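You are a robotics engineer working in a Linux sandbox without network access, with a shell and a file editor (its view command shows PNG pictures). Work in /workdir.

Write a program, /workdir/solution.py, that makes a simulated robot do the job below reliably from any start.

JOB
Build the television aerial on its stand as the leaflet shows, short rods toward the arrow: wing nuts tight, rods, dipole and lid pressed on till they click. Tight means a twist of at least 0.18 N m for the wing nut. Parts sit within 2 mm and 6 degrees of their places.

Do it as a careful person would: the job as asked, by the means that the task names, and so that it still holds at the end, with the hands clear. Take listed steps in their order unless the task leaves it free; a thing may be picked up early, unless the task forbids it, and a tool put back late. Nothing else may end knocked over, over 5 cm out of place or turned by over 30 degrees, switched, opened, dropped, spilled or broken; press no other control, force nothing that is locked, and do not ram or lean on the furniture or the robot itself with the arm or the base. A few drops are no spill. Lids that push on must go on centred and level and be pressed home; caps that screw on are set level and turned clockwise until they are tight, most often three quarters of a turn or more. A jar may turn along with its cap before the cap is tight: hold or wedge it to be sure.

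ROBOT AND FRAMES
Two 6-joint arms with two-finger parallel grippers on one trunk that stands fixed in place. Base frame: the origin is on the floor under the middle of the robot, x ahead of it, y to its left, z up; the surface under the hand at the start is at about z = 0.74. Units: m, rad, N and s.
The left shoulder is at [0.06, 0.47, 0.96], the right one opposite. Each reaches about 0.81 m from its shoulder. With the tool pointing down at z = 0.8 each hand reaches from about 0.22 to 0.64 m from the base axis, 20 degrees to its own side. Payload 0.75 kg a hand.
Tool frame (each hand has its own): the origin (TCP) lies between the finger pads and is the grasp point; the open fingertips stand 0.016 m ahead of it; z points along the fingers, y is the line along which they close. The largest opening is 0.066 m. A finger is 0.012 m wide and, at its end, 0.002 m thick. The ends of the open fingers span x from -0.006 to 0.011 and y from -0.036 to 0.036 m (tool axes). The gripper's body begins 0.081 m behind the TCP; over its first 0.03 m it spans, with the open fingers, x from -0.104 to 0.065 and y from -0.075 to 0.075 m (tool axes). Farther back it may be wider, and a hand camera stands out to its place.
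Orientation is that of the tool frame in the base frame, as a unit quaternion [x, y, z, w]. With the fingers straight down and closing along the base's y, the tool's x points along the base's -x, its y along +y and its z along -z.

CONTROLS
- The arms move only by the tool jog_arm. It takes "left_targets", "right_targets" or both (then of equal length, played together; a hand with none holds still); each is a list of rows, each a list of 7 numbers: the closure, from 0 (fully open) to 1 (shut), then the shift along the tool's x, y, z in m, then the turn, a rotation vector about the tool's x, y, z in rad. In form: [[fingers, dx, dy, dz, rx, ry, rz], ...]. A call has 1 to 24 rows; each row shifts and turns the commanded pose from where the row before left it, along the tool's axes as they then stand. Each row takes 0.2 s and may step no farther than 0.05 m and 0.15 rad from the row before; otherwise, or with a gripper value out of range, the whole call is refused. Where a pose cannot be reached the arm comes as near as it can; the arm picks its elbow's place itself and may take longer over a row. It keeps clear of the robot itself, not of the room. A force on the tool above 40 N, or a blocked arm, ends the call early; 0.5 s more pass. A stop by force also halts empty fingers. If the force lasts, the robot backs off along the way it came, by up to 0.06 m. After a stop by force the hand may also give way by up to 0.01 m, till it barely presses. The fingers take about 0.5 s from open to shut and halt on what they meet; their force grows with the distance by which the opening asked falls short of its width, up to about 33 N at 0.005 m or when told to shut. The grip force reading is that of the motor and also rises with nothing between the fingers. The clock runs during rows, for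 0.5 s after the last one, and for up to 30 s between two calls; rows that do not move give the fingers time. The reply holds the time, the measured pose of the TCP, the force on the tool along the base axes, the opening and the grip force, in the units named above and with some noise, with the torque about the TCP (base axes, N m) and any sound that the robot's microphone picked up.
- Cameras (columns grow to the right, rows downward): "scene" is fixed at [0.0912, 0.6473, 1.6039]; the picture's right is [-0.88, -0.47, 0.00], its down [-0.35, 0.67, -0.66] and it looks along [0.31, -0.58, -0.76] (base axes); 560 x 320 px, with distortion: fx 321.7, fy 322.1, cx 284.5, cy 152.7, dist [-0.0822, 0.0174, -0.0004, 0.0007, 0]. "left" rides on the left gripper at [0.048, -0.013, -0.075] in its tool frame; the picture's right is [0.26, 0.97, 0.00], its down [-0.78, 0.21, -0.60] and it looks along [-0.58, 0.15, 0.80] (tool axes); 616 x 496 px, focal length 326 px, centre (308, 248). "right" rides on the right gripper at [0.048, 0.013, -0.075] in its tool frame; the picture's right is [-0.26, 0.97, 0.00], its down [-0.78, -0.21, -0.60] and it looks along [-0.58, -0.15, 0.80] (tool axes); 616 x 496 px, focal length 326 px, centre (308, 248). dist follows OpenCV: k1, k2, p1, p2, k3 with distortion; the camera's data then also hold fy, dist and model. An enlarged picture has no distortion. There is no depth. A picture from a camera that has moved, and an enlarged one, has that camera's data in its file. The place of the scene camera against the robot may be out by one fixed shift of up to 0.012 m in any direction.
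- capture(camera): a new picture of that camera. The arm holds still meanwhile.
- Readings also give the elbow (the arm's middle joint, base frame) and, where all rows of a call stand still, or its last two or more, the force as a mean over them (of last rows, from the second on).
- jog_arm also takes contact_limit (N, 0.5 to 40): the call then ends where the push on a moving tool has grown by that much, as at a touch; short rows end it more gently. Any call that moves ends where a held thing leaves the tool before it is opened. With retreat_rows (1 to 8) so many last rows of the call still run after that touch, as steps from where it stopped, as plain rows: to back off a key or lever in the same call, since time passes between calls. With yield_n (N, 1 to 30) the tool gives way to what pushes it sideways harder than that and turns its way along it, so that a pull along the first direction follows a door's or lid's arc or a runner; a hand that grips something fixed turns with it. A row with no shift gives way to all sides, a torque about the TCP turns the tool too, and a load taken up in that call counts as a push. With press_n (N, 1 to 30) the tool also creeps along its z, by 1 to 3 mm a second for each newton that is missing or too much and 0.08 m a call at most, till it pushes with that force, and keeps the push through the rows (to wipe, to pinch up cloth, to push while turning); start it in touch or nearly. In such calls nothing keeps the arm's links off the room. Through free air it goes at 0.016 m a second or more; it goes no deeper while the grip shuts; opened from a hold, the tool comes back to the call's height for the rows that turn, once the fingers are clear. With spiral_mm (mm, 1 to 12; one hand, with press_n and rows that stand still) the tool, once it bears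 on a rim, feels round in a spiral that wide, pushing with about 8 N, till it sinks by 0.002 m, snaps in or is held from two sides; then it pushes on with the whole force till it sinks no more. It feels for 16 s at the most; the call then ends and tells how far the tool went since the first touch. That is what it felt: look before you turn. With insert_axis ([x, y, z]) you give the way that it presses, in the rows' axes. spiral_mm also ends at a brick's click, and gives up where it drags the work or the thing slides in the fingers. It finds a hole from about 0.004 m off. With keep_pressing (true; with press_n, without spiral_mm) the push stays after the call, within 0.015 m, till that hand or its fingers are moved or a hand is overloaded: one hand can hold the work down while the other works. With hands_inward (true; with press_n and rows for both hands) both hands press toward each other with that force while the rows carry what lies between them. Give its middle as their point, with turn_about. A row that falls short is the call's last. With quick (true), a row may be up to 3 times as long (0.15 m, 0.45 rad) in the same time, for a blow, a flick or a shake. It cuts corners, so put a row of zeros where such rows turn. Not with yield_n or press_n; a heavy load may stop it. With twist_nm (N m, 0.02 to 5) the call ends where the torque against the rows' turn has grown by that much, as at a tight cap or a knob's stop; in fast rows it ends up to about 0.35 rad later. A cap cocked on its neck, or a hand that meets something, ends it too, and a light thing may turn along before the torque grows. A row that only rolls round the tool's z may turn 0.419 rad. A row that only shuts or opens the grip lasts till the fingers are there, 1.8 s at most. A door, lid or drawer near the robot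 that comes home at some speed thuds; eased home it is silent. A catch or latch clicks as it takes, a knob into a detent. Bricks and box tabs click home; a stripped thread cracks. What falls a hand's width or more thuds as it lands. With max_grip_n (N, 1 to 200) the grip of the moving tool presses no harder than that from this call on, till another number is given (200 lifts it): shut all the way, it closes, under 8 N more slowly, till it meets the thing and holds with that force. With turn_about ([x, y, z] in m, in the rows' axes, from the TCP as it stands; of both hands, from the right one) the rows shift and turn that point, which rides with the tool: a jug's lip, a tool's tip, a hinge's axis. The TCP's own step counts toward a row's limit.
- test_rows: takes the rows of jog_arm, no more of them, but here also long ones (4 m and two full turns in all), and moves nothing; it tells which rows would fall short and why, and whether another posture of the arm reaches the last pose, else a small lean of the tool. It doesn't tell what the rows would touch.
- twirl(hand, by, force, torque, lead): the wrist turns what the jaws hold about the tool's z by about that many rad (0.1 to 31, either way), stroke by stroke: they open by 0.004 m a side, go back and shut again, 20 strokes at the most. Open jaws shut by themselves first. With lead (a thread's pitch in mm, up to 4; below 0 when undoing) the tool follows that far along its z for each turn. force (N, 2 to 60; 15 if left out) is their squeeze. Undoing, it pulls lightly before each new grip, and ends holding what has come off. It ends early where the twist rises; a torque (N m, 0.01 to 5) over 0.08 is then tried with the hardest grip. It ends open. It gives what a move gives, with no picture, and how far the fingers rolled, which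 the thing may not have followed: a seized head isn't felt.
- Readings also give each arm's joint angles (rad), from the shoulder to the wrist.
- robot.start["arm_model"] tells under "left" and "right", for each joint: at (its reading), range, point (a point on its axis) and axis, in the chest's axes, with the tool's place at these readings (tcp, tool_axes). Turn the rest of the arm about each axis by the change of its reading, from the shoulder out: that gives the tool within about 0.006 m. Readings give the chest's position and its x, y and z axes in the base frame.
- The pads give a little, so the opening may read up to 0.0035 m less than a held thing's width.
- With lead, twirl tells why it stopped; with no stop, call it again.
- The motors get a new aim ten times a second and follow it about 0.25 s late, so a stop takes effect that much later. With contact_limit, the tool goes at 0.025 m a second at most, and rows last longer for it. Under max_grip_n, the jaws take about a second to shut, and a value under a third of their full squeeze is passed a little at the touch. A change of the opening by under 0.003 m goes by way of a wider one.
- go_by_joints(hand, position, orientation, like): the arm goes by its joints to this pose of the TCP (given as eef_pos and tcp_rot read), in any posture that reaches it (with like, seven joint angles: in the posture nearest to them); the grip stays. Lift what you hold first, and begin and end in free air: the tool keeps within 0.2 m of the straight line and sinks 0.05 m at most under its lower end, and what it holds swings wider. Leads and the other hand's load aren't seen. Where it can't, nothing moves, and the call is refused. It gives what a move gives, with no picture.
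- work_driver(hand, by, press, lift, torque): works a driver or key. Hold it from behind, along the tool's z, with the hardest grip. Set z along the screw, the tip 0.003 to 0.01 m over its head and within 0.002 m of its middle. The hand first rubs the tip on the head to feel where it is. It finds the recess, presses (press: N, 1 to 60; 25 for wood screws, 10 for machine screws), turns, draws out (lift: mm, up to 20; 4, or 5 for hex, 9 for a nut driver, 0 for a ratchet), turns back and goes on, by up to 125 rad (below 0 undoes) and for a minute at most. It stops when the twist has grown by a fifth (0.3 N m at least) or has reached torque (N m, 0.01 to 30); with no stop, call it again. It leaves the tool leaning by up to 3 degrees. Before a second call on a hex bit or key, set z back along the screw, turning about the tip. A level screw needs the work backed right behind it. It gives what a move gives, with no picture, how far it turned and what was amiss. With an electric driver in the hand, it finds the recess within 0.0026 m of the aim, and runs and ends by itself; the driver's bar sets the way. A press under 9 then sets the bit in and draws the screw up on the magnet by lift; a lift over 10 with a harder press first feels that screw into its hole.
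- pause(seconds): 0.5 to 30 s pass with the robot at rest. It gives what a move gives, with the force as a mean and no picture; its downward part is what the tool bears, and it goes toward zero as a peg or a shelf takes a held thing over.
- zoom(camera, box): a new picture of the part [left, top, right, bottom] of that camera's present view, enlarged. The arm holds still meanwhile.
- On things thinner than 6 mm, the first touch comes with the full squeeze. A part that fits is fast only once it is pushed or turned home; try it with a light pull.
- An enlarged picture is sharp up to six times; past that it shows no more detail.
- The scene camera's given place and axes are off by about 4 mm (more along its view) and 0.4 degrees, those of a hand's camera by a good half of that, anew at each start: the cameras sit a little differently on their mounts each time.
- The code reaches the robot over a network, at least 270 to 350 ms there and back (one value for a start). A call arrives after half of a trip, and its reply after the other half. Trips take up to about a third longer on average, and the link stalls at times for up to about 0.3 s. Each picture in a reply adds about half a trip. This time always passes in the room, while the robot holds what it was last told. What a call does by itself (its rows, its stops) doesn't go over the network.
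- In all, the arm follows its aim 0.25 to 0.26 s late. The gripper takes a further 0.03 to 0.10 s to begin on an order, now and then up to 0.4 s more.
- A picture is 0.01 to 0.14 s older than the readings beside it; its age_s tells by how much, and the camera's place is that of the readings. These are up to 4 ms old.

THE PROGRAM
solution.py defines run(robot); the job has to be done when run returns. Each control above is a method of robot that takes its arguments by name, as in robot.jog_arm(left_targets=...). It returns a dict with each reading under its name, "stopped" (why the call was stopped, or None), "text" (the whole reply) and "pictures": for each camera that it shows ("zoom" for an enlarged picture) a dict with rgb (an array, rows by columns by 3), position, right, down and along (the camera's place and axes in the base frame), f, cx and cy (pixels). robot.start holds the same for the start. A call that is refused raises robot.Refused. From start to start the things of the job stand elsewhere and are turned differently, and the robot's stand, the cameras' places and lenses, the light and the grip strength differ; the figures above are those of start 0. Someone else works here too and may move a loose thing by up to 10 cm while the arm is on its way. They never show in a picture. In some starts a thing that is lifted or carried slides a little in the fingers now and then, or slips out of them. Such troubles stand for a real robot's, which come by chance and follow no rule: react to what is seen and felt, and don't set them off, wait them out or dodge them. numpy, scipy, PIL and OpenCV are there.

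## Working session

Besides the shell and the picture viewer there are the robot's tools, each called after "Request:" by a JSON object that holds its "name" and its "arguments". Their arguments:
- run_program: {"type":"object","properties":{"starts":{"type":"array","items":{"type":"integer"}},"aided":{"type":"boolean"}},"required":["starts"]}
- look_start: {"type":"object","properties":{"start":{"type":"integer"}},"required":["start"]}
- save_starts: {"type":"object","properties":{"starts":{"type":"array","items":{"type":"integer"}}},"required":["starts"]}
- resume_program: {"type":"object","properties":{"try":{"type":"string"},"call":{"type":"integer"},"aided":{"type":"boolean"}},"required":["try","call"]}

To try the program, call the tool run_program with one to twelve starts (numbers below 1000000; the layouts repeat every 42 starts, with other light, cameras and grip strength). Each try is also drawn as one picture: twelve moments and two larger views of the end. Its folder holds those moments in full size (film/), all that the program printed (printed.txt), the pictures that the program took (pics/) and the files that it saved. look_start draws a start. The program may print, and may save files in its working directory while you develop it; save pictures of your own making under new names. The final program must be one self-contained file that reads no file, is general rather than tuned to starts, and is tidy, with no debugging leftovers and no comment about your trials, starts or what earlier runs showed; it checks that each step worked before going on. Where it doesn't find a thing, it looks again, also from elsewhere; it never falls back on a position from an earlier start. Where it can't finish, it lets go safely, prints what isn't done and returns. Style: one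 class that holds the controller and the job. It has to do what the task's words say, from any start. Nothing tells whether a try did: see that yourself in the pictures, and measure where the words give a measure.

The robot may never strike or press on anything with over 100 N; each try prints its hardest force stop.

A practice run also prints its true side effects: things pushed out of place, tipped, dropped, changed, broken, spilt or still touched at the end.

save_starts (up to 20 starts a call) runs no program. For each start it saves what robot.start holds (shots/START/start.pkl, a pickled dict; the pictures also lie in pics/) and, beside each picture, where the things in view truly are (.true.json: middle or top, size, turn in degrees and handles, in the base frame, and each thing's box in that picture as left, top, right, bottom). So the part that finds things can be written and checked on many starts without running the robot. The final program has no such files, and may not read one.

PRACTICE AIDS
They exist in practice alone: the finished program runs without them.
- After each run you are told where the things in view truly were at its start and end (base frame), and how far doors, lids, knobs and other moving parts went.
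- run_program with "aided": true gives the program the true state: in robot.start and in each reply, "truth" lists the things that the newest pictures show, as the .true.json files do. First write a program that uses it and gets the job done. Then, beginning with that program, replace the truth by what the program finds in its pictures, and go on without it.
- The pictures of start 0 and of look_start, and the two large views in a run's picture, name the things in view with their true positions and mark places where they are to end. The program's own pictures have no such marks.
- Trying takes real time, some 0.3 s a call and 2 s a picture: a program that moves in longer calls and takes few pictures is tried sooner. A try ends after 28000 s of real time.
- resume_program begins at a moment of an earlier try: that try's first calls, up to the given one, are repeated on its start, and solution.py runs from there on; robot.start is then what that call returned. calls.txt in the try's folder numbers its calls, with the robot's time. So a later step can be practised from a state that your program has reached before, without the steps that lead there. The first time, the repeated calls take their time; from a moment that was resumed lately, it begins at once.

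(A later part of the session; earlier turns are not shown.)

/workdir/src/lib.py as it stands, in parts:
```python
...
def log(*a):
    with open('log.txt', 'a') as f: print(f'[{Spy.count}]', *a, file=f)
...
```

Request:
{"name": "run_program", "arguments": {"starts": [2,3,5,1], "aided": true}}

```text
start 2: the program ran to its end; ended at 1000 s after 456 calls; force stops 1, the hardest at 49 N; side effects: uhf nut2 is still touched; picture: runs/033_start2/film.png
truly, at the start (base frame, m): aerial stand middle [0.46, 0.115, 0.803], turned -90.0 degrees; aerial boom middle [0.285, 0.113, 0.761], turned -90.0 degrees; boom clamp middle [0.337, 0.207, 0.753], turned -95.0 degrees; reflector bracket middle [0.355, 0.33, 0.793], turned -90.0 degrees; balun board middle [0.585, 0.104, 0.757], turned -14.0 degrees; wing nut middle [0.542, 0.171, 0.756], turned -105.0 degrees; wing nut middle [0.588, 0.338, 0.756], turned 28.0 degrees; wing nut middle [0.416, 0.372, 0.756], turned 33.0 degrees; folded dipole middle [0.355, -0.03, 0.761], turned 0.0 degrees; dipole lid middle [0.578, -0.057, 0.759], turned -175.0 degrees; reflector rod middle [0.406, 0.58, 0.751], turned -90.0 degrees; reflector rod middle [0.466, 0.525, 0.758], turned 96.0 degrees; reflector rod middle [0.445, 0.441, 0.758], turned -90.0 degrees; long director rod middle [0.34, -0.211, 0.758], turned -90.0 degrees; long director rod middle [0.614, -0.214, 0.751], turned -3.0 degrees; medium director rod middle [0.36, -0.251, 0.758], turned -94.0 degrees
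truly, at the end (base frame, m): aerial stand middle [0.459, 0.116, 0.803], turned -90.0 degrees; aerial boom middle [0.46, 0.113, 0.846], turned -90.0 degrees; boom clamp middle [0.46, 0.127, 0.844], turned 90.0 degrees; reflector bracket middle [0.355, 0.33, 0.793], turned -90.0 degrees; balun board middle [0.585, 0.104, 0.757], turned -14.0 degrees; wing nut middle [0.616, 0.254, 0.747], turned 88.0 degrees; wing nut middle [0.459, 0.101, 0.859], turned -164.0 degrees; wing nut middle [0.476, 0.146, 0.869], turned 91.0 degrees; folded dipole middle [0.355, -0.03, 0.761], turned 0.0 degrees; dipole lid middle [0.526, -0.284, 0.759], turned -61.0 degrees; reflector rod middle [0.403, 0.604, 0.747], turned 80.0 degrees; reflector rod middle [0.466, 0.525, 0.758], turned 96.0 degrees; reflector rod middle [0.445, 0.441, 0.758], turned -90.0 degrees; long director rod middle [0.34, -0.211, 0.758], turned -90.0 degrees; long director rod middle [0.614, -0.214, 0.751], turned -3.0 degrees; medium director rod middle [0.36, -0.251, 0.758], turned -94.0 degrees
setback: row 1 steps farther than a row can; nothing moved
setback: the nut 2 has not stayed on its seat
setback: the hand was stopped on its way
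setback: the fingers have missed the nut 1
^^^^^^^^^^^^^^^^^^^^^^^^^^^^^^^^^^^^^^^
  File "solution.py", line 1201, in call
    self.reply = getattr(self.robot, control)(**arguments)
                 ~~~~~~~~~~~~~~~~~~~~~~~~~~~~^^^^^^^^^^^^^
  File "solution.py", line 2127, in g
    if r.get('time_s', 0) > Spy.limit: raise SystemExit('time limit')
                                       ^^^^^^^^^^^^^^^^^^^^^^^^^^^^^^
SystemExit: time limit

start 3: the program ran to its end; ended at 1002 s after 488 calls; force stops 0; side effects: none; picture: runs/033_start3/film.png
truly, at the start (base frame, m): aerial stand middle [0.46, 0.015, 0.803], turned -90.0 degrees; aerial boom middle [0.285, 0.013, 0.761], turned -90.0 degrees; boom clamp middle [0.355, 0.09, 0.753], turned -90.0 degrees; reflector bracket middle [0.355, 0.23, 0.793], turned -90.0 degrees; balun board middle [0.582, -0.206, 0.757], turned -100.0 degrees; wing nut middle [0.486, 0.292, 0.756], turned 89.0 degrees; wing nut middle [0.595, 0.178, 0.756], turned -116.0 degrees; wing nut middle [0.534, -0.047, 0.756], turned -32.0 degrees; folded dipole middle [0.357, -0.098, 0.761], turned 7.0 degrees; dipole lid middle [0.551, -0.133, 0.759], turned 150.0 degrees; reflector rod middle [0.445, 0.435, 0.758], turned -90.0 degrees; reflector rod middle [0.469, 0.378, 0.758], turned -89.0 degrees; reflector rod middle [0.445, 0.341, 0.758], turned -90.0 degrees; long director rod middle [0.434, -0.272, 0.758], turned -88.0 degrees; long director rod middle [0.51, -0.38, 0.758], turned 108.0 degrees; medium director rod middle [0.34, -0.358, 0.758], turned -90.0 degrees
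truly, at the end (base frame, m): aerial stand middle [0.463, 0.015, 0.803], turned -90.0 degrees; aerial boom middle [0.463, 0.012, 0.846], turned -90.0 degrees; boom clamp middle [0.463, 0.025, 0.844], turned 90.0 degrees; reflector bracket middle [0.355, 0.23, 0.793], turned -90.0 degrees; balun board middle [0.582, -0.206, 0.757], turned -100.0 degrees; wing nut middle [0.463, 0.05, 0.859], turned 14.0 degrees; wing nut middle [0.463, 0.0, 0.859], turned -170.0 degrees; folded dipole middle [0.357, -0.098, 0.761], turned 7.0 degrees; dipole lid middle [0.551, -0.133, 0.759], turned 150.0 degrees; reflector rod middle [0.445, 0.435, 0.758], turned -90.0 degrees; reflector rod middle [0.469, 0.378, 0.758], turned -89.0 degrees; reflector rod middle [0.445, 0.341, 0.758], turned -90.0 degrees; long director rod middle [0.434, -0.272, 0.758], turned -88.0 degrees; long director rod middle [0.51, -0.38, 0.758], turned 109.0 degrees; medium director rod middle [0.34, -0.358, 0.758], turned -90.0 degrees; medium director rod middle [0.442, -0.475, 0.751], turned 96.0 degrees
setback: the nut 1 has not stayed on its seat
^^^^^^^^^^^^^^^^^^^^^^^^^^^^^^^^^^^^^^^
  File "solution.py", line 1201, in call
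    self.reply = getattr(self.robot, control)(**arguments)
                 ~~~~~~~~~~~~~~~~~~~~~~~~~~~~^^^^^^^^^^^^^
  File "solution.py", line 2127, in g
    if r.get('time_s', 0) > Spy.limit: raise SystemExit('time limit')
                                       ^^^^^^^^^^^^^^^^^^^^^^^^^^^^^^
SystemExit: time limit

start 5: the program ran to its end; ended at 1008 s after 378 calls; force stops 1, the hardest at 53 N; side effects: none; picture: runs/033_start5/film.png
truly, at the start (base frame, m): aerial stand middle [0.46, 0.015, 0.803], turned -90.0 degrees; aerial boom middle [0.285, 0.013, 0.761], turned -90.0 degrees; boom clamp middle [0.542, 0.095, 0.753], turned -77.0 degrees; reflector bracket middle [0.355, 0.231, 0.793], turned -90.0 degrees; balun board middle [0.576, -0.063, 0.757], turned 146.0 degrees; wing nut middle [0.372, 0.05, 0.756], turned 38.0 degrees; wing nut middle [0.513, 0.28, 0.756], turned -81.0 degrees; wing nut middle [0.543, 0.463, 0.756], turned 4.0 degrees; folded dipole middle [0.355, -0.13, 0.761], turned 0.0 degrees; dipole lid middle [0.397, -0.505, 0.752], turned -150.0 degrees; reflector rod middle [0.445, 0.435, 0.758], turned -90.0 degrees; reflector rod middle [0.445, 0.388, 0.758], turned -90.0 degrees; reflector rod middle [0.445, 0.341, 0.758], turned -90.0 degrees; long director rod middle [0.314, -0.471, 0.751], turned 176.0 degrees; long director rod middle [0.575, -0.406, 0.758], turned -93.0 degrees; medium director rod middle [0.553, -0.268, 0.758], turned -83.0 degrees
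truly, at the end (base frame, m): aerial stand middle [0.48, 0.01, 0.803], turned -97.0 degrees; aerial boom middle [0.481, 0.006, 0.846], turned -97.0 degrees; boom clamp middle [0.456, 0.016, 0.761], turned 84.0 degrees; reflector bracket middle [0.355, 0.231, 0.793], turned -90.0 degrees; balun board middle [0.328, 0.041, 0.757], turned -179.0 degrees; wing nut middle [0.372, 0.05, 0.756], turned 38.0 degrees; wing nut middle [0.513, 0.28, 0.756], turned -81.0 degrees; wing nut middle [0.543, 0.463, 0.756], turned 4.0 degrees; folded dipole middle [0.355, -0.13, 0.761], turned 0.0 degrees; dipole lid middle [0.397, -0.505, 0.752], turned -150.0 degrees; reflector rod middle [0.445, 0.435, 0.758], turned -90.0 degrees; reflector rod middle [0.445, 0.388, 0.758], turned -90.0 degrees; reflector rod middle [0.445, 0.341, 0.758], turned -90.0 degrees; long director rod middle [0.314, -0.471, 0.751], turned 176.0 degrees; long director rod middle [0.575, -0.406, 0.758], turned -93.0 degrees; medium director rod middle [0.553, -0.268, 0.758], turned -83.0 degrees
setback: the hand was stopped on its way
setback: there is no way to take the clamp
setback: the fingers have missed the clamp
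setback: the fingers have missed the clamp
setback: the clamp has not stayed on its seat
^^^^^^^^^^^^^^^^^^^^^^^^^^^^^^^^^^^^^^^
  File "solution.py", line 1201, in call
    self.reply = getattr(self.robot, control)(**arguments)
                 ~~~~~~~~~~~~~~~~~~~~~~~~~~~~^^^^^^^^^^^^^
  File "solution.py", line 2127, in g
    if r.get('time_s', 0) > Spy.limit: raise SystemExit('time limit')
                                       ^^^^^^^^^^^^^^^^^^^^^^^^^^^^^^
SystemExit: time limit

start 1: the program ran to its end; ended at 1002 s after 389 calls; force stops 0; side effects: none; picture: runs/033_start1/film.png
truly, at the start (base frame, m): aerial stand middle [0.51, 0.015, 0.803], turned -90.0 degrees; aerial boom middle [0.335, 0.013, 0.761], turned -90.0 degrees; boom clamp middle [0.49, 0.24, 0.753], turned -161.0 degrees; reflector bracket middle [0.405, 0.23, 0.793], turned -90.0 degrees; balun board middle [0.623, -0.064, 0.757], turned -87.0 degrees; wing nut middle [0.584, 0.257, 0.756], turned 63.0 degrees; wing nut middle [0.592, 0.043, 0.756], turned -69.0 degrees; wing nut middle [0.633, 0.119, 0.756], turned 167.0 degrees; folded dipole middle [0.405, -0.13, 0.761], turned 0.0 degrees; dipole lid middle [0.55, -0.252, 0.759], turned 134.0 degrees; reflector rod middle [0.44, 0.486, 0.747], turned 92.0 degrees; reflector rod middle [0.495, 0.388, 0.758], turned -90.0 degrees; reflector rod middle [0.495, 0.341, 0.758], turned -90.0 degrees; long director rod middle [0.39, -0.311, 0.758], turned -90.0 degrees; long director rod middle [0.547, -0.448, 0.751], turned -128.0 degrees; medium director rod middle [0.39, -0.358, 0.758], turned -90.0 degrees
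truly, at the end (base frame, m): aerial stand middle [0.515, 0.02, 0.803], turned -90.0 degrees; aerial boom middle [0.515, 0.017, 0.846], turned -90.0 degrees; boom clamp middle [0.515, 0.03, 0.844], turned -90.0 degrees; reflector bracket middle [0.405, 0.23, 0.793], turned -90.0 degrees; balun board middle [0.426, 0.044, 0.757], turned -91.0 degrees; wing nut middle [0.584, 0.257, 0.756], turned 63.0 degrees; wing nut middle [0.4, 0.133, 0.756], turned 41.0 degrees; wing nut middle [0.515, 0.005, 0.86], turned -132.0 degrees; folded dipole middle [0.405, -0.13, 0.761], turned 0.0 degrees; reflector rod middle [0.44, 0.486, 0.747], turned 92.0 degrees; reflector rod middle [0.495, 0.388, 0.758], turned -90.0 degrees; reflector rod middle [0.495, 0.341, 0.758], turned -90.0 degrees; long director rod middle [0.39, -0.311, 0.758], turned -90.0 degrees; medium director rod middle [0.39, -0.358, 0.758], turned -90.0 degrees; medium director rod middle [0.631, -0.347, 0.758], turned -96.0 degrees; short director rod middle [0.668, -0.233, 0.751], turned -100.0 degrees
setback: the fingers have missed the nut 3
setback: the fingers have missed the nut 3
^^^^^^^^^^^^^^^^^^^^^^^^^^^^^^^^^^^^^^^
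  File "solution.py", line 1201, in call
    self.reply = getattr(self.robot, control)(**arguments)
                 ~~~~~~~~~~~~~~~~~~~~~~~~~~~~^^^^^^^^^^^^^
  File "solution.py", line 2127, in g
    if r.get('time_s', 0) > Spy.limit: raise SystemExit('time limit')
                                       ^^^^^^^^^^^^^^^^^^^^^^^^^^^^^^
SystemExit: time limit
```

```bash
cd /workdir && cat > dev/story.sh <<'EOF'
#!/bin/bash
# story.sh RUN [from to]: the main events of a run
grep -E "WAY|CLEARING|take |CHECKPOINT|SETBACK|PECK|NUT|SCREW|PLACED|accepted|reply|GAVE|mount |LAYOUT" runs/$1/log.txt | sed -E 's/ cpu [0-9]+ wall [0-9:]+//; s/CHECKPOINT/CP/; s/ \[.stopped in row.*//; s/; the commanded pose is now the measured one//' | awk -v a=${2:-0} -v b=${3:-99999} '{n=substr($1,2)+0; if(n>=a && n<=b) print}' | cut -c1-${W:-150}
EOF
chmod +x dev/story.sh; dev/story.sh 033_start3 34
```

```text
[34] accepted green 2 1.56 [ 324.3 -410.8  737. ] yaw -90.6 up [0.3 3.9] 2 low 737
[34] LAYOUT [] 
[34] CP survey t 115.5
[34] WAY boom left 1.2 direct (0, 0)
[34] CLEARING nut 2 right (0, 0)
[37] take nut 2 right change [-0.4 -0.2  0.  -0.3  0.1 -0.1] opening 0.046 lean 30
[51] WAY boom left 1.2 direct (0, 0)
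[56] take boom left change [-0.6 -0.8 -0.2 -0.   1.5 -0.7] opening 0.029 lean 16
[62] mount boom left cost 1.2 ['stand']
[71] CP hover boom t 221.6
[82] PECK boom [0. 0.] [-0.6  0.6 -0.4  0.4 -0.3  0.1] False None
[86] CP set boom t 239.1
[88] PLACED boom True [ 0.7  0.4  0.2 -0.8 -0.2  0.1] False
[89] CP done boom t 240.8
[89] WAY clamp left 1.0 direct (0, 0)
[91] take clamp left change [-0.  -0.6  0.4  0.4  0.  -0.1] opening 0.036 lean 16
[98] mount clamp left cost 0.5 ['boom', 'stand']
[103] CP hover clamp t 271.4
[110] PECK clamp [0. 0.] [-0.9  0.4  9.9 -0.4 -0.5  0.1] False None
[122] PECK clamp [0. 0.] [-0.8  0.6 10.8 -0.   0.8 -0. ] False -0.7
[137] PECK clamp [ 0.  -1.2] [-1.1 -0.1  0.2 -1.9 -1.1  0.1] False 10.2
[141] CP set clamp t 313.4
[143] PLACED clamp True [-0.2 -0.2  0.5 -1.8 -1.8 -0.2] False
[144] CP done clamp t 314.7
[144] WAY nut 2 left 1.8 direct (0, 0)
[147] take nut 2 left change [-0.1 -2.3 -0.3  0.4  0.  -1.4] opening 0.029 lean 24
[153] mount nut 2 left cost 0.5 ['boom', 'stand', 'clamp']
[158] CP hover nut 2 t 348.5
[164] PECK nut 2 [ 0.03 -5.  ] [-1.  -5.   3.3 -0.5  0.8 -0.1] False None
[176] PECK nut 2 [0. 0.] [ 0.2 -0.1  0.1 -0.3 -0.4  0.3] False 3.0
[180] CP set nut 2 t 373.0
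[180] SCREW nut 2 right cost 1.7 room 2.3 lean 15
[185] NUT nut 2 5.8 False
[219]    reply jog_arm stopped in row 10 (right hand): the torque grew by the amount asked
[228]    reply jog_arm stopped in row 4 (right hand): the held thing left the tool
[233] NUT nut 2 -0.4 False
[240]    reply jog_arm stopped in row 5 (right hand): the torque grew by the amount asked
[248] NUT nut 2 -0.0 True
[249] CP done nut 2 t 524.6
[249] WAY nut 1 left 6.6 staged (0, 0)
[254] take nut 1 left change [-0.5 -0.7  0.5  0.3  0.1  0.7] opening 0.046 lean 30
[268] WAY nut 1 left 0.5 direct (0, 0)
[270] take nut 1 left change [-0.3 -0.6 -0.7 -0.2 -0.1 -0.3] opening 0.029 lean 8
[276] mount nut 1 left cost 0.3 ['boom', 'stand', 'clamp', 'nut 2']
[286] CP hover nut 1 t 614.5
[294] PECK nut 1 [-0.68 -4.95] [ 0.3 -4.2  1.3  0.6 -0.2 -0.1] False None
[306] PECK nut 1 [0. 0.] [ 1.5  0.4  0.1  2.1  4.1 -0. ] False 1.5
[310] CP set nut 1 t 641.9
[310] SCREW nut 1 left cost 0.6 room 2.9 lean 10
[312] NUT nut 1 None False
[313] SETBACK RuntimeError('the nut 1 has not stayed on its seat') 
[324] accepted nut 1 0.41 [ 386.2 -111.2  745.8] yaw 115.8 up [38.8 42.1] 1 low 738
[324] WAY nut 3 left 5.1 staged (0, 0)
[328] take nut 3 left change [ 0.2  1.7  2.9 -2.4  7.3 -0.9] opening 0.046 lean 17
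[328] WAY nut 3 left 4.8 direct (10, 0)
[331] take nut 3 left change [ 0.7 -0.  -1.4  1.4 -0.2  0.4] opening 0.029 lean 16
[331] WAY nut 3 left 4.8 staged (0, 0)
[334] take nut 3 left change [ 0.3 -0.1  0.2  0.   0.1 -0.6] opening 0.046 lean 15
[349] WAY nut 3 left 0.5 direct (0, 0)
[351] take nut 3 left change [-0.9 -0.2 -0.6 -0.3  0.3  0.2] opening 0.029 lean 8
[357] mount nut 3 left cost 0.3 ['boom', 'stand', 'clamp', 'nut 2']
[367] CP hover nut 3 t 797.2
[374] PECK nut 3 [-1.97 -4.59] [-1.2 -4.   1.2  0.4 -0.5 -0. ] False None
[387] PECK nut 3 [0. 0.] [ 0.9  0.3  1.4 -0.2  0.8  0.1] False 0.1
[398] PECK nut 3 [0. 0.] [ 1.4 -0.2  1.4  0.1 -0.4 -0. ] False 0.2
[410] PECK nut 3 [ 0.  -1.2] [ 1.5 -0.3  1.1 -0.7  0.4  0.2] False 1.0
[422] PECK nut 3 [0.  1.2] [0.9 1.5 1.4 1.  2.2 0.2] False 0.7
[435] PECK nut 3 [-1.2  0. ] [-1.4  0.1 -1.3  0.2  2.1 -0.1] False 3.6
[439] CP set nut 3 t 874.7
[439] SCREW nut 3 left cost 0.7 room 2.5 lean 10
[441] NUT nut 3 6.5 False
[474]    reply jog_arm stopped in row 7 (left hand): the torque grew by the amount asked
[481] NUT nut 3 -0.6 True
[482] CP done nut 3 t 983.5
[482] WAY bracket left 0.1 direct (0, 0)
[485] take bracket left change [ 0.1  0.3 -0.1  0.2 -0.  -0. ] opening 0.029 lean 8
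```

```bash
cd /workdir && dev/story.sh 033_start2 30 | grep -v "accepted.*\[3[0-9]\]"; echo; sed -n '/^\[185\] NUT/,/^\[248\]/p' runs/033_start3/log.txt | grep -E "stroke|tighten|back" | cut -c1-200
```

```text
[30] accepted lid 1.45 [579.  -55.8 748. ] yaw 5.6 up [-0.2  0.1] 3 low 748
[30] accepted dipole 0.7 [353.2 -29.7 745.5] yaw 0.4 up [1.5 0. ] 3 low 745
[30] accepted stand 1.2 [459.6 116.2 747.7] yaw -89.7 up [-0.4 -0.1] 4 low 747
[30] accepted red 1 0.87 [ 616.3 -211.6  743.1] yaw -2.9 up [-2.   0.9] 3 low 743
[30] accepted red 2 0.65 [ 341.3 -211.3  746.2] yaw -88.3 up [3.1 2.3] 2 low 745
[30] accepted yellow 1 1.04 [ 521.7 -402.2  744.4] yaw -49.0 up [-1.6  1.7] 4 low 744
[30] accepted yellow 2 0.77 [ 365.  -246.3  746.6] yaw -93.7 up [-1.9 -1.2] 2 low 746
[30] accepted clamp 0.41 [337.  204.6 754.1] yaw -95.8 up [ 7.2 -8. ] 3 low 748
[30] accepted green 1 0.87 [ 402.7 -370.   739.5] yaw -147.0 up [1.5 4.9] 3 low 738
[30] accepted green 2 0.51 [ 466.6 -182.9  735.9] yaw -3.7 up [ 8.4 -1.2] 3 low 735
[30] accepted balun 0.69 [585.5 109.  748.9] yaw -13.4 up [-3.5 -0.2] 2 low 746
[30] accepted reflector 1 0.92 [442.8 446.7 744.6] yaw -89.6 up [-0.5 -0.2] 4 low 745
[30] accepted reflector 2 0.73 [463.3 533.  745. ] yaw -83.3 up [ 0.2 -2.2] 3 low 745
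[30] accepted bracket 0.49 [357.  332.9 749.2] yaw -89.6 up [-0.3 -0.6] 3 low 749
[30] accepted reflector 3 1.24 [405.8 584.2 742.1] yaw -89.4 up [ 0.4 -0.5] 3 low 742
[30] accepted boom 0.76 [288.9 125.9 747.3] yaw -89.6 up [-0.6 -0.2] 3 low 746
[30] accepted nut 1 1.12 [418.1 374.6 746.5] yaw 33.5 up [-1.5 -2.5] 5 low 746
[30] accepted nut 2 0.98 [545.  173.2 747.8] yaw 75.8 up [-0.1 -3.6] 3 low 747
[30] accepted nut 3 1.03 [590.2 340.3 747.7] yaw 28.3 up [-1.1  0.3] 4 low 748
[30] LAYOUT [] 
[30] CP survey t 78.7
[30] WAY boom left 0.0 direct (0, 0)
[30] CLEARING lid right (0, 0)
[33] take lid right change [-0.1  0.1  0.1 -0.5 -0.2 -0.4] opening 0.066 lean 32
[49] WAY boom left 0.0 direct (0, 0)
[53] take boom left change [ 0.2 -0.3 -0.1  0.   0.  -0.1] opening 0.029 lean 0
[60] mount boom left cost 0.0 ['stand']
[69] CP hover boom t 211.3
[80] PECK boom [0. 0.] [ 0.8 -0.4  0.3 -0.4  0.3 -0.2] False None
[84] CP set boom t 230.1
[86] PLACED boom True [ 0.3  0.5  0.6  1.3  0.1 -0.2] False
[87] CP done boom t 231.3
[87] WAY clamp left 0.1 direct (0, 0)
[89] take clamp left change [-13.1  -1.6  -4.3  -0.4  -7.2   0.3] opening 0.036 lean 9
[89] WAY clamp left 0.1 direct (0, 0)
[92] take clamp left change [ 7.9  2.6 -4.8  8.1 -0.4  0.2] opening 0.036 lean 1
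[92] WAY clamp left 0.0 direct (0, 0)
[94] take clamp left change [-0.5  0.6  0.2  0.3 -0.4  0. ] opening 0.036 lean 1
[101] mount clamp left cost 0.0 ['boom', 'stand']
[106] CP hover clamp t 279.4
[117] PECK clamp [0. 0.] [-1.  -0.4 -0.5 -0.1 -2.3 -0.1] False None
[121] CP set clamp t 296.6
[123] PLACED clamp True [ 1.2 -0.1  0.9  0.1 -2.9 -0.1] False
[124] CP done clamp t 297.9
[124] WAY nut 3 left 0.1 direct (0, 0)
[126] take nut 3 left change [-0.2 -0.3  0.   0.1  0.1 -0.5] opening 0.029 lean 0
[133] mount nut 3 left cost 0.1 ['boom', 'stand', 'clamp']
[138] CP hover nut 3 t 331.6
[146] PECK nut 3 [-0.07 -5.  ] [ 0.5 -4.5  1.9  0.2 -0.1 -0.2] False None
[155] PECK nut 3 [0. 0.] [-0.2 -1.9 -0.4 -0.6  0.2 -0.4] False 3.3
[159] CP set nut 3 t 355.6
[159] SCREW nut 3 left cost 0.1 room 4.1 lean 5
[161] NUT nut 3 4.8 False
[195]    reply jog_arm stopped in row 7 (left hand): the torque grew by the amount asked
[203] NUT nut 3 -1.7 True
[204] CP done nut 3 t 469.5
[204] WAY nut 2 left 3.5 direct (-10, 0)
[207] take nut 2 left change [-0.5 -0.4  0.1 -0.1  0.5 -0.1] opening 0.029 lean 32
[215] mount nut 2 left cost 0.8 ['boom', 'stand', 'clamp', 'nut 3']
[219] CP hover nut 2 t 509.8
[225] PECK nut 2 [-0.88 -4.92] [-0.3 -6.2  3.6 -0.2 -0.5  0.1] False None
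[238] PECK nut 2 [0. 0.] [ 0.4 -0.8  3.4  0.7  0.5  0.2] False 0.2
[243] SETBACK Refused('row 1 steps farther than a row can; nothing moved') Traceback (most recent call last):
[253] WAY nut 2 left 0.0 direct (0, 0)
[256] take nut 2 left change [ 0.9  2.  -0.2  0.2 -0.1  0.3] opening 0.029 lean 0
[263] mount nut 2 left cost 0.0 ['boom', 'stand', 'clamp', 'nut 3']
[268] CP hover nut 2 t 596.4
[275] PECK nut 2 [-0.02  5.  ] [-0.7  6.5  3.5  0.8  0.7  0.1] False None
[288] PECK nut 2 [0. 0.] [ 1.3 -0.3 -0.1 -0.8 -0.1 -0.2] False 3.4
[292] CP set nut 2 t 624.1
[292] SCREW nut 2 left cost 0.0 room 5.7 lean 0
[294] NUT nut 2 None False
[295] SETBACK RuntimeError('the nut 2 has not stayed on its seat') 
[301] WAY nut 1 left 7.3 staged (0, 0)
[304] take nut 1 left change [ 0.8 -0.8  0.4 -0.5  0.6 -7.3] opening 0.046 lean 30
[304] WAY nut 1 left 9.3 staged (0, 0)
[306]    reply jog_arm None ['left hand out of reach, approached as far as the arm can: row 18 (row 18: joint 6 at its end (1 is at the shoulder); sho
[307] take nut 1 left change [-1.7  0.6 -0.4  0.  -0.   4.3] opening 0.046 lean 45
[307] WAY nut 1 left 7.3 staged (0, 0)
[323]    reply jog_arm None ['left hand out of reach, approached as far as the arm can: row 9 (row 9: the arm is stretched; short by 0.025 m and 0.087
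[350] accepted nut 1 0.63 [501.7 323.1 745.9] yaw 35.2 up [-1.1  4. ] 2 low 745
[352]    reply jog_arm stopped in row 13 (left hand): the force on the tool passed its limit at 49 N (the readings are from after the stop)
[352] SETBACK RuntimeError('the hand was stopped on its way') 
[354] WAY nut 1 left 2.9 direct (-10, 0)
[357] take nut 1 left change [-0.3  0.   0.4  0.7 -0.  -0.3] opening 0.029 lean 24
[367] SETBACK RuntimeError('the fingers have missed the nut 1') 
[371] accepted nut 1 0.63 [504.4 327.9 747.8] yaw 24.8 up [-2.9 -2. ] 1 low 747
[373] WAY nut 1 left 2.2 direct (0, 0)
[376] take nut 1 left change [ 0.1 -0.1  0.2 -0.3  0.5 -0.3] opening 0.029 lean 32
[384] mount nut 1 left cost 0.8 ['boom', 'stand', 'clamp', 'nut 3']
[388] CP hover nut 1 t 923.0
[393] PECK nut 1 [ 0.02 -5.  ] [ 5.3 -4.1 -1.9 -0.9 -0.1 -0.2] False None
[403] PECK nut 1 [0. 0.] [-4.3  0.   8.   0.4  0.   0.4] False -4.0
[415] PECK nut 1 [0. 0.] [-7.9  3.3  6.3  1.7  2.2 -0.4] False -0.4
[428] PECK nut 1 [ 0.  -1.2] [ 1.6 -2.7  6.5 -2.7  1.6  0.5] False -3.6
[440] PECK nut 1 [0.  1.2] [ 0.9  0.3 -0.2  0.5 -0.1  0.4] False -2.4
[452] PECK nut 1 [-1.2  0. ] [-1.7 -1.1  0.6  6.  10.   0.3] False -0.6

[195] stroke 0 twist 0.03 off [ 2.4 -0.1  1.7  0.7  0.3  0. ] F [-1.5, 1.0, 3.7] M [0.13, -0.15, 0.01] w 0.0182 1.7 lag [  4.   2. -10.   1.  -7. -16.] tool [459.4  -6.  872.2]
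[196]    back off [-0.5  1.   1.3 -0.9 -0.4 -0. ] F [-5.8, -7.0, -0.8] M [0.13, -0.08, 0.02] w 0.0423 0.0 lag [-0.  2. -3. -5.  1. 12.] tool [454.8  -4.9 872.2]
[197] stroke 1 twist 0.02 off [ 1.   1.  -0.2  0.7  0.1  0. ] F [-2.7, -1.9, 0.5] M [0.14, -0.08, 0.02] w 0.0179 1.1 lag [  2.   3. -11.  -2.   0. -10.] tool [461.   -6.9 874.1]
[198]    back off [ 0.9 -0.3  0.3 -0.7 -0.2 -0. ] F [-3.2, -4.3, -1.4] M [0.11, -0.11, 0.01] w 0.0419 0.1 lag [-0.  3. -5. -7.  0. 12.] tool [456.3  -4.4 873.6]
[199] stroke 2 twist 0.08 off [ 2.6 -0.6  1.4  1.   0.4  0. ] F [2.3, 5.4, 3.4] M [-0.05, -0.1, 0.05] w 0.0184 1.3 lag [  4.   4.  -6.   0.  -6. -18.] tool [458.9  -6.1 872.3]
[200]    back off [ 0.2  0.4 -0.1 -1.  -0.5 -0. ] F [0.4, 0.5, 1.4] M [-0.02, 0.03, -0.02] w 0.0427 0.0 lag [-1.  4. -6. -5.  3. 11.] tool [455.4  -4.9 873.8]
[201] stroke 3 twist 0.03 off [ 0.5 -0.2  1.6  1.   0.   0. ] F [5.0, 6.4, 3.6] M [-0.09, 0.09, 0.04] w 0.0191 1.1 lag [ 1.  4. -8. -3. -4. -1.] tool [460.4  -7.5 872.1]
[202]    back off [ 0.1  0.2  0.1 -0.9 -0.4 -0. ] F [-4.6, -4.6, -0.6] M [0.09, -0.14, -0.04] w 0.0419 0.0 lag [-1.  4. -7. -6.  4. 14.] tool [455.3  -4.5 873.6]
[203] stroke 4 twist 0.06 off [1.  0.1 1.9 0.8 0.2 0. ] F [5.1, 6.6, 2.8] M [-0.09, 0.06, 0.06] w 0.0179 0.7 lag [  2.   5.  -7.  -1.  -6. -14.] tool [460.5  -6.8 871.9]
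[204]    back off [ 0.2 -0.3  0.1 -0.9 -0.3 -0. ] F [0.7, 1.4, 1.3] M [-0.09, 0.07, 0.02] w 0.0419 0.0 lag [-0.  5. -9. -7.  4. 12.] tool [455.6  -4.2 873.8]
[205] stroke 5 twist 0.05 off [0.8 0.2 1.6 0.8 0.1 0. ] F [0.7, 1.8, 1.7] M [0.1, -0.15, 0.03] w 0.0181 1.6 lag [ 2.  5. -8. -4. -7. -5.] tool [460.6  -7.  872.2]
[206]    back off [-0.1  2.2  1.9 -1.3 -0.6 -0. ] F [-5.2, -5.9, -1.3] M [0.09, -0.07, -0.05] w 0.0424 0.0 lag [-2.  5. -2. -6.  4. 14.] tool [454.9  -6.  871.4]
[207] stroke 6 twist 0.08 off [-0.5  1.9 -1.3  0.8 -0.1  0. ] F [0.2, -0.8, 7.4] M [0.06, -0.33, 0.02] w 0.0185 1.9 lag [ -1.   5. -12.  -7.   3. -18.] tool [462.4  -7.7 875.3]
[208]    back off [ 0.8 -0.5 -1.6 -0.9 -0.4 -0. ] F [-7.0, -6.4, -1.6] M [0.13, -0.1, -0.02] w 0.0427 0.1 lag [-2.  4. -6. -6.  6. 16.] tool [456.   -4.5 875.4]
[209] stroke 7 twist 0.06 off [ 0.3  0.9 -0.7  0.8 -0.   0. ] F [3.3, 3.4, 9.4] M [-0.12, -0.12, 0.02] w 0.0184 1.5 lag [ -0.   3. -15.  -5.   4. -15.] tool [461.2  -7.5 874.5]
[210]    back off [-0.3 -1.3 -0.4 -0.6 -0.2 -0. ] F [-0.2, -0.2, 0.6] M [0.05, 0.0, -0.03] w 0.042 0.0 lag [-0.  2. -6. -7. -1. 16.] tool [455.3  -3.2 874.4]
[211] stroke 8 twist -0.01 off [ 1.4 -1.5  1.6  1.2 -0.1  0. ] F [-1.1, -0.7, 0.4] M [0.17, -0.11, -0.01] w 0.0188 2.0 lag [  4.   3. -11.  -7.  -2.  -6.] tool [459.   -7.6 871.9]
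[212]    back off [-0.2  1.8  1.1 -1.2 -0.4 -0. ] F [3.0, 3.3, 1.5] M [-0.13, 0.11, 0.02] w 0.0415 0.1 lag [-1.  3. -6. -8.  3. 14.] tool [454.8  -5.7 872.2]
[213] stroke 9 twist 0.12 off [ 0.3  0.9 -0.1  0.8  0.   0. ] F [1.3, 0.7, 7.6] M [0.02, -0.29, 0.06] w 0.0181 1.2 lag [  1.   3.  -9.  -7.  -2. -14.] tool [461.3  -7.4 873.9]
[214]    back off [ 1.2 -1.8 -1.4 -0.5 -0.2 -0. ] F [-2.7, -3.1, 0.8] M [0.11, -0.06, -0.05] w 0.0419 0.2 lag [-1.  3. -8. -8. -1. 18.] tool [456.8  -3.3 875.7]
[215] stroke 10 twist 0.12 off [ 4.3 -2.3  3.7  1.1  0.3  0. ] F [4.0, 7.9, 3.9] M [-0.05, -0.08, 0.1] w 0.019 3.8 lag [  7.   4.  -6.  -2. -12. -12.] tool [456.8  -5.3 869.9]
[216]    back off [-0.8  3.   1.7 -1.5 -0.6 -0. ] F [-1.5, -2.3, 1.2] M [-0.03, 0.03, -0.03] w 0.042 0.0 lag [-1.  3. -4. -9.  4. 11.] tool [453.9  -6.5 871.3]
[217] stroke 11 twist 0.02 off [-0.9  1.5 -0.5  0.7 -0.1  0. ] F [-1.6, -1.0, 3.3] M [0.1, -0.15, 0.0] w 0.0186 1.8 lag [ -1.   2.  -9. -10.  -1.  -8.] tool [462.4  -8.1 874.4]
[218]    back off [-0.6 -1.2 -1.3 -0.7 -0.4 -0. ] F [-7.4, -7.3, -0.2] M [0.11, -0.08, -0.04] w 0.0413 0.0 lag [ 1.  2. -7. -9.  6. 15.] tool [454.9  -3.3 875.3]
[219] stroke 12 twist 0.01 off [ 1.6 -2.   2.1  0.5  0.3  0. ] F [-1.7, -1.1, -1.0] M [0.03, 0.04, 0.02] w 0.0175 0.9 lag [0. 0. 0. 0. 0. 0.] tool [460.8  -6.9 871.8]
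[220] tighten twist 0.21 at 1.06 off [ 1.8 -1.9  2.1  0.6  0.4  0. ] F [-4.0, -4.4, -0.9] M [0.06, -0.16, 0.19] w 0.0181 3.5 lag [  1.   0.  -0.   3.  -0. -38.] tool [460.5  -6.9 871.6]
[221] tighten twist 0.23 at 1.23 off [ 2.7 -1.8  2.4  0.8  0.4  0. ] F [-4.1, -3.7, 3.3] M [0.09, -0.19, 0.21] w 0.0208 8.0 lag [  3.  -0.   2.   2.  -1. -35.] tool [459.2  -6.7 871.2]
[222] tighten twist 0.26 at 1.38 off [ 4.3 -2.1  2.3  1.1  0.4  0. ] F [-3.4, -3.8, 1.0] M [0.04, -0.11, 0.25] w 0.0223 12.8 lag [  6.  -1.   3.   3.   0. -38.] tool [457.3  -6.4 871.2]
[223] tighten twist 0.28 at 1.54 off [ 5.8 -2.   2.2  1.1  0.6  0. ] F [-6.3, -5.7, 4.4] M [0.11, -0.18, 0.26] w 0.0232 15.8 lag [  7.  -2.   3.  10.  -2. -41.] tool [455.9  -5.3 871.4]
[224] tighten twist 0.17 at 1.70 off [ 7.5 -2.5  2.1  1.3  0.5  0. ] F [-4.0, 0.6, 5.2] M [0.11, -0.19, 0.15] w 0.0218 11.6 lag [ 11.  -1.   2.  10.  -2. -33.] tool [454.3  -4.1 871.5]
[225] tighten twist 0.08 at 1.86 off [ 9.7 -3.5  1.8  1.3  0.4  0. ] F [-6.5, -2.0, -1.4] M [0.16, -0.14, 0.07] w 0.0192 2.7 lag [ 14.  -2.   2.  12.  -5. -33.] tool [452.3  -2.3 872. ]
[226] tighten twist 0.07 at 2.03 off [10.1 -4.4  1.7  1.3  0.3  0. ] F [-5.6, 0.9, 0.3] M [0.1, -0.2, 0.04] w 0.0187 0.7 lag [ 14.  -2.   2.  13.  -9. -27.] tool [451.8  -1.3 872.3]
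[227]    back off [ 0.4 -0.9 -0.1 -0.4  0.1 -0. ] F [1.5, 2.6, 0.7] M [0.01, -0.04, -0.02] w 0.0418 0.1 lag [ -3.  -4.   7.   1. -13.  -6.] tool [456.2  -3.3 874.2]
[228] stroke 13 twist -0.01 off [-6.1  4.5  0.2 -0.5 -0.5 -0. ] F [0.1, 0.3, 1.3] M [-0.02, 0.02, -0.01] w 0.0166 0.0 lag [0. 0. 0. 0. 0. 0.] tool [451.    1.8 874.5]
[240] stroke 0 twist 0.09 off [-1.6  1.3 -4.   0.5  0.   0. ] F [-2.9, -4.7, -0.5] M [-0.11, 0.07, 0.09] w 0.0177 0.0 lag [0. 0. 0. 0. 0. 0.] tool [464.7  -5.8 878.3]
[241] tighten twist 0.03 at 1.47 off [-1.9  3.  -3.5  0.2 -0.1  0. ] F [1.7, -0.3, -0.7] M [0.04, -0.04, 0.03] w 0.0178 0.9 lag [ -0.   0.   1.   0. -10. -42.] tool [465.8  -5.  878.1]
[242] tighten twist 0.35 at 1.61 off [-2.3  3.3 -3.4  0.3 -0.2  0. ] F [-0.3, -0.6, 0.3] M [-0.01, -0.2, 0.32] w 0.0193 4.4 lag [ -1.   0.   2.  -1. -13. -62.] tool [466.2  -5.8 877.9]
[243] tighten twist 1.01 at 1.72 off [-1.4  3.1 -3.6  0.5 -0.4  0. ] F [0.0, -2.2, 4.9] M [-0.15, -0.38, 0.94] w 0.0213 11.9 lag [   1.    0.    1.   -5.  -11. -110.] tool [465.3  -6.  877.9]
```

```bash
cd /workdir && L=runs/033_start2/log.txt; sed -n '/^\[238\] PECK/,/^\[244\]/p' $L | cut -c1-220 | head -50; grep -E "^\[(28[0-9]|29[0-5])\]" $L | grep -v "fit nut 2 BAD" | cut -c1-220
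```

```text
[238] PECK nut 2 [0. 0.] [ 0.4 -0.8  3.4  0.7  0.5  0.2] False 0.2
[239]    TRUTH {'name': 'wing nut', 'centre': [0.463, 0.151, 0.868], 'yaw': -128.0, 'tilt': 2, 'foot_top_z': [0.858, 0.878]}
[239]    TRUTH {'name': 'wing nut', 'centre': [0.46, 0.1, 0.859], 'yaw': -164.0, 'tilt': 0, 'foot_top_z': [0.85, 0.869]}
[243]   fit nut 2 BAD score 0.21 odd 9.1 share 0.85 away [-0.  -0.5  0.3  2.3  1.1  0.4]
[243]   wide nut 2 ok score 0.34 odd 3.5 share 0.87 away [0.1 0.2 0.6 1.  4.3 8.3]
[243]   fit boom ok score 0.67 odd 0.9 share 0.32 away [ 0.3 -0.4 -0.1  0.  -0.  -0.1]
[243]   fit boom ok score 0.67 odd 0.9 share 0.32 away [ 0.3 -0.4 -0.1  0.  -0.  -0.1]
[243]   fit stand ok score 0.46 odd 1.2 share 0.66 away [ 0.1 -0.1  0.2  0.1  0.  -0. ]
[243]   fit clamp ok score 0.45 odd 6.5 share 0.79 away [ 0.1 -0.3 -0.1  0.3 -0.1  0.1]
[243]   fit nut 3 ok score 0.50 odd 5.1 share 0.14 away [-0.2 -0.   0.6 -0.1  0.2 -0. ]
[243]    settle [ 0.1 -2.3 -1.5] [3.9 4.4 7.1]
[243] SETBACK Refused('row 1 steps farther than a row can; nothing moved') Traceback (most recent call last):
  File "solution.py", line 2093, in attempt
    action(*arguments)
    ~~~~~~^^^^^^^^^^^^
  File "solution.py", line 2070, in advance
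    self.mount(hand, step)
    ~~~~~~~~~~^^^^^^^^^^^^
  File "solution.py", line 2014, in mount
    self.insert(hand, step, seat, others)
    ~~~~~~~~~~~^^^^^^^^^^^^^^^^^^^^^^^^^^
  File "solution.py", line 1977, in insert
    self.settle(hand, goal(step.first + 0.005), 0.001 if beside and not k else 0.0005)
    ~~~~~~~~~~~^^^^^^^^^^^^^^^^^^^^^^^^^^^^^^^^^^^^^^^^^^^^^^^^^^^^^^^^^^^^^^^^^^^^^^^
  File "solution.py", line 1292, in settle
    self.ease(hand, goal, [3, 4, 5])
    ~~~~~~~~~^^^^^^^^^^^^^^^^^^^^^^^
  File "solution.py", line 1279, in ease
    return self.follow(hand, [q])
           ~~~~~~~~~~~^^^^^^^^^^^
  File "solution.py", line 1263, in follow
    if self.call('jog_arm', **self.rows(hand, aims[k:k + 24], closure), **options)['stopped']:
       ~~~~~~~~~^^^^^^^^^^^^^^^^^^^^^^^^^^^^^^^^^^^^^^^^^^^^^^^^^^^^^^^^^^^^^^^^^^
  File "solution.py", line 1201, in call
    self.reply = getattr(self.robot, control)(**arguments)
                 ~~~~~~~~~~~~~~~~~~~~~~~~~~~~^^^^^^^^^^^^^
  File "solution.py", line 2126, in g
    r = f(**k); Spy.count += 1
           ~~~~~~~~~~~~^^
Refused: row 1 steps farther than a row can; nothing moved

[245] travel left 23 spare 0 [30. 22.]
[248]   fit nut 2 ok score 0.42 odd 0.2 share 0.85 away [-0.1  0.1 -0.1 -0.   0.   0. ]
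[248]   wide nut 2 ok score 0.42 odd 0.0 share 0.85 away [-0.4  0.1 -0.2 -0.1  0.1  0. ]
[248]    doubt []
[253] WAY nut 2 left 0.0 direct (0, 0)
[280]   fit nut 2 ok score 0.38 odd 0.7 share 0.95 away [-0.  -0.1  0.2 -0.7 -0.1 -0.2]
[280]   wide nut 2 ok score 0.38 odd 0.0 share 0.95 away [-0.2 -0.2  0.3 -0.9  0.1 -0.1]
[280]   fit boom ok score 0.80 odd 1.2 share 0.27 away [ 0.   0.1  0.6 -0.2  0.  -0. ]
[280]   fit boom ok score 0.80 odd 1.2 share 0.27 away [ 0.   0.1  0.6 -0.2  0.  -0. ]
[280]   fit stand ok score 0.45 odd 6.4 share 0.47 away [ 0.2 -0.4  0.1  0.3 -0.  -0. ]
[280]   fit clamp ok score 0.30 odd 3.3 share 0.52 away [ 0.1  0.  -0.2 -0.3 -0.   0.1]
[280]   fit nut 3 none
[280]    settle [-0.2 -4.2  1.6] [-1.6 -0.7  0.3]
[281]    settle [1.3 2.5 1.1] [-0.4  0.   0.3]
[282]    settle [1.5 0.5 0.5] [-0.8 -0.1 -0.1]
[283]    settle [-0.4 -0.9  0.1] [-0.9 -0.6 -0.1]
[285] lower [ 0.4  0.9  5.9 -0.2  0.1  0.1] F [-2.3, 1.9, 1.0] M [-0.01, 0.01, 0.05] w 0.0137 32.9 lag [  8.  35. -96. -35. 126. 172.] tool [462.1 147.9 878.6]
[286] lower [ 0.8 -0.3  2.3 -0.6 -0.1  0.1] F [-1.6, -0.4, 2.2] M [0.0, 0.03, 0.02] w 0.0137 32.8 lag [  8.  30. -92. -27. 126. 173.] tool [461.3 148.6 875.1]
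[287] lower [ 1.4 -0.3 -0.1 -0.8 -0.1 -0.2] F [-1.3, -1.0, 4.1] M [-0.02, 0.14, 0.03] w 0.0137 33.1 lag [ 10.  29. -93. -25. 132. 169.] tool [460.7 148.3 872.7]
[288] lower [ 1.3 -0.3 -0.1 -0.8 -0.1 -0.2] F [-6.3, 2.5, 7.7] M [-0.01, 0.13, -0.01] w 0.0137 33.3 lag [ 10.  23. -93. -19. 139. 159.] tool [460.8 148.4 872.6]
[288] PECK nut 2 [0. 0.] [ 1.3 -0.3 -0.1 -0.8 -0.1 -0.2] False 3.4
[289]    TRUTH {'name': 'wing nut', 'centre': [0.46, 0.15, 0.865], 'yaw': 29.0, 'tilt': 0, 'foot_top_z': [0.856, 0.875]}
[292] CHECKPOINT set nut 2 t 624.1 cpu 159 wall 00:22:50
[292] SCREW nut 2 left cost 0.0 room 5.7 lean 0
[292] travel left 17 spare 0 [29.  7.]
[294]   fit boom ok score 0.66 odd 1.1 share 0.44 away [-1.1 -1.5 -0.1  0.2 -0.1  0.1]
[294]   fit boom ok score 0.66 odd 1.1 share 0.44 away [-1.1 -1.5 -0.1  0.2 -0.1  0.1]
[294]   fit stand ok score 0.42 odd 5.7 share 0.47 away [-0.3 -0.5  0.1 -0.6  0.1  0.2]
[294]   fit clamp BAD score 0.25 odd 1.8 share 0.75 away [ 0.1 -0.2 -0.   0.2 -0.  -0.1]
[294]   fit nut 3 ok score 0.39 odd 5.6 share 0.06 away [ 0.6 -0.   0.1 -0.1  0.1  0.1]
[294] NUT nut 2 None False
[295]    TRUTH {'name': 'aerial stand', 'centre': [0.459, 0.116, 0.803], 'yaw': -90.0, 'tilt': 0, 'foot_top_z': [0.747, 0.859]}
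[295]    TRUTH {'name': 'wing nut', 'centre': [0.466, 0.157, 0.863], 'yaw': 25.0, 'tilt': 48, 'foot_top_z': [0.843, 0.882]}
[295]    TRUTH {'name': 'wing nut', 'centre': [0.46, 0.101, 0.859], 'yaw': -164.0, 'tilt': 0, 'foot_top_z': [0.85, 0.869]}
[295]    TRUTH {'name': 'wing nut', 'centre': [0.416, 0.372, 0.756], 'yaw': 33.0, 'tilt': 0, 'foot_top_z': [0.747, 0.766]}
[295] SETBACK RuntimeError('the nut 2 has not stayed on its seat') 
[295] travel left 16 spare 0 [22. 30.]
```

```bash
cd /workdir && L=runs/033_start2/log.txt; grep -E "^\[(30[4-9]|3[1-5][0-9])\]" $L | grep -v "fit \|wide \|spot" | cut -c1-420 | head -60
```

```text
[304] take nut 1 left change [ 0.8 -0.8  0.4 -0.5  0.6 -7.3] opening 0.046 lean 30
[304] WAY nut 1 left 9.3 staged (0, 0)
[304] travel left 40 spare 0 [18. 20.]
[306]    reply jog_arm None ['left hand out of reach, approached as far as the arm can: row 18 (row 18: joint 6 at its end (1 is at the shoulder); short by 0.013 m and 0.0 rad)']
[307] take nut 1 left change [-1.7  0.6 -0.4  0.  -0.   4.3] opening 0.046 lean 45
[307] WAY nut 1 left 7.3 staged (0, 0)
[307] travel left 37 spare -3 [26. 20.]
[310] travel left 12 spare -5 [10. 30.]
[312] travel left 13 spare 0 [30. 30.]
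[314] travel left 28 spare 0 [30. 30.]
[316] travel left 8 spare 0 [30. 30.]
[317] travel left 15 spare 0 [30. 30.]
[319] travel left 12 spare 0 [30. 30.]
[321] travel left 36 spare 0 [30. 30.]
[323]    reply jog_arm None ['left hand out of reach, approached as far as the arm can: row 9 (row 9: the arm is stretched; short by 0.025 m and 0.087 rad)']
[324] travel left 17 spare 0 [30. 30.]
[326] travel left 11 spare 0 [30. 30.]
[328] travel left 17 spare 0 [30. 30.]
[330] travel left 11 spare 0 [30. 30.]
[332] travel left 16 spare 0 [30. 30.]
[334] travel left 20 spare 0 [30. 30.]
[335] travel right 27 spare 0 [30. 30.]
[338] travel left 6 spare 0 [30. 30.]
[339] travel right 10 spare 0 [30. 30.]
[341] travel right 27 spare 0 [30. 30.]
[344] travel right 15 spare 0 [30. 30.]
[346] travel right 21 spare 0 [30. 30.]
[348] travel right 17 spare 0 [30. 30.]
[350] accepted nut 1 0.63 [501.7 323.1 745.9] yaw 35.2 up [-1.1  4. ] 2 low 745
[350] travel right 20 spare 0 [30. 30.]
[351] travel left 12 spare 0 [30. 30.]
[352]    reply jog_arm stopped in row 13 (left hand): the force on the tool passed its limit at 49 N (the readings are from after the stop); the commanded pose is now the measured one ['stopped in row 13 (left hand): the force on the tool passed its limit at 49 N (the readings are from after the stop); the commanded pose is now the measured one']
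[352] SETBACK RuntimeError('the hand was stopped on its way') 
[354] WAY nut 1 left 2.9 direct (-10, 0)
[354] travel left 37 spare 0 [13. 15.]
[357] take nut 1 left change [-0.3  0.   0.4  0.7 -0.  -0.3] opening 0.029 lean 24
```

```bash
cd /workdir && grep -l "spiral_mm" runs/*/solution.py src/*.py 2>/dev/null | head; grep -l "press_n" runs/*/solution.py src/*.py | head; dev/story.sh 033_start1 30 | grep -v "accepted.*yaw.*low.*XX" | grep -v "^\[3[0-9]\] accepted"
```

```text
runs/029_start2/solution.py
src/t13.py
runs/011_start2/solution.py
runs/029_start2/solution.py
src/t1.py
src/t13.py
[38] LAYOUT [] 
[38] CP survey t 138.3
[38] WAY boom left 4.4 direct (0, 0)
[38] CLEARING lid right (0, 0)
[42] take lid right change [ 0.2 -0.8 -0.   0.4  0.   0.3] opening 0.058 lean 1
[57] WAY boom left 4.4 direct (0, 0)
[57] CLEARING clamp left (0, 0)
[61] take clamp left change [-1.8 -0.1 -0.   0.8  0.5 -0.1] opening 0.036 lean 0
[78] WAY boom left 4.4 direct (0, 0)
[78] CLEARING balun right (24, 0)
[83] take balun right change [-0.4  0.4  0.3 -0.2 -0.7 -0.1] opening 0.037 lean 40
[98] WAY boom left 4.4 direct (0, 0)
[98] CLEARING nut 2 left (0, 0)
[103] take nut 2 left change [ 0.4  0.1  0.1  0.4 -0.4  0.5] opening 0.029 lean 32
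[117] WAY boom left 4.4 direct (0, 0)
[117] CLEARING nut 3 left (-12, 16)
[120] take nut 3 left change [ 0.5 -0.6  0.2  0.2  0.   0.7] opening 0.03 lean 43
[129] SETBACK RuntimeError('the fingers have missed the nut 3') 
[135] accepted nut 3 0.6 [606.7  36.9 744.6] yaw 142.6 up [-3.   0.7] 1 low 744
[135] WAY boom left 4.3 direct (0, 0)
[135] CLEARING nut 3 left (36, 24)
[138] take nut 3 left change [ 0.9  0.1  0.1  0.3 -0.   0.9] opening 0.046 lean 50
[148] SETBACK RuntimeError('the fingers have missed the nut 3') 
[153] accepted nut 3 0.67 [613.   37.4 742.9] yaw 121.0 up [-2.4  1.8] 1 low 743
[153] WAY boom left 4.3 direct (0, 0)
[153] CLEARING nut 3 left (-24, 16)
[156] take nut 3 left change [0.7 0.5 0.2 0.2 0.  0.5] opening 0.031 lean 50
[176] accepted nut 3 0.57 [401.9 130.9 740.7] yaw 40.4 up [-0.9  1.6] 1 low 740
[176] WAY boom left 4.4 direct (0, 0)
[178] take boom left change [-0.7 -0.1  0.1  1.9  0.1 -0.1] opening 0.029 lean 24
[186] mount boom left cost 2.2 ['stand']
[194] CP hover boom t 620.5
[206] PECK boom [0. 0.] [ 0.4  0.8  0.3 -0.1 -0.2 -0. ] False None
[210] CP set boom t 639.6
[212] PLACED boom True [ 0.6 -0.4 -0.3 -0.9 -0.  -0.1] False
[213] CP done boom t 640.9
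[213] WAY clamp left 2.6 direct (0, 0)
[216] take clamp left change [-0.3 -2.   0.4 -1.3  1.3 -0.2] opening 0.036 lean 31
[224] mount clamp left cost 1.1 ['boom', 'stand']
[229] CP hover clamp t 684.2
[238] PECK clamp [0. 0.] [ 0.5  1.1  0.7 -1.6 -0.3  0.1] False None
[242] CP set clamp t 699.5
[244] PLACED clamp True [-0.3  0.4  1.4  0.6  2.3 -0.3] False
[245] CP done clamp t 700.8
[245] WAY nut 2 left 2.1 direct (0, 0)
[248] take nut 2 left change [-1.5 -0.7 -0.5 -0.1  0.3  0.1] opening 0.029 lean 32
[254] mount nut 2 left cost 0.8 ['boom', 'stand', 'clamp']
[260] CP hover nut 2 t 742.3
[267] PECK nut 2 [-0.6   4.96] [-2.4  5.3  2.3  0.7 -0.6 -0.1] False None
[280] PECK nut 2 [0. 0.] [-0.7 -2.9 -1.1  1.6 -0.7  0.2] False 3.5
[284] CP set nut 2 t 771.0
[284] SCREW nut 2 right cost 3.3 room 2.5 lean 25
[289] NUT nut 2 5.3 False
[307] NUT nut 2 4.7 False
[327] NUT nut 2 2.3 False
[347] NUT nut 2 0.7 False
[361]    reply jog_arm stopped in row 7 (right hand): the held thing left the tool
[369] NUT nut 2 0.7 False
```

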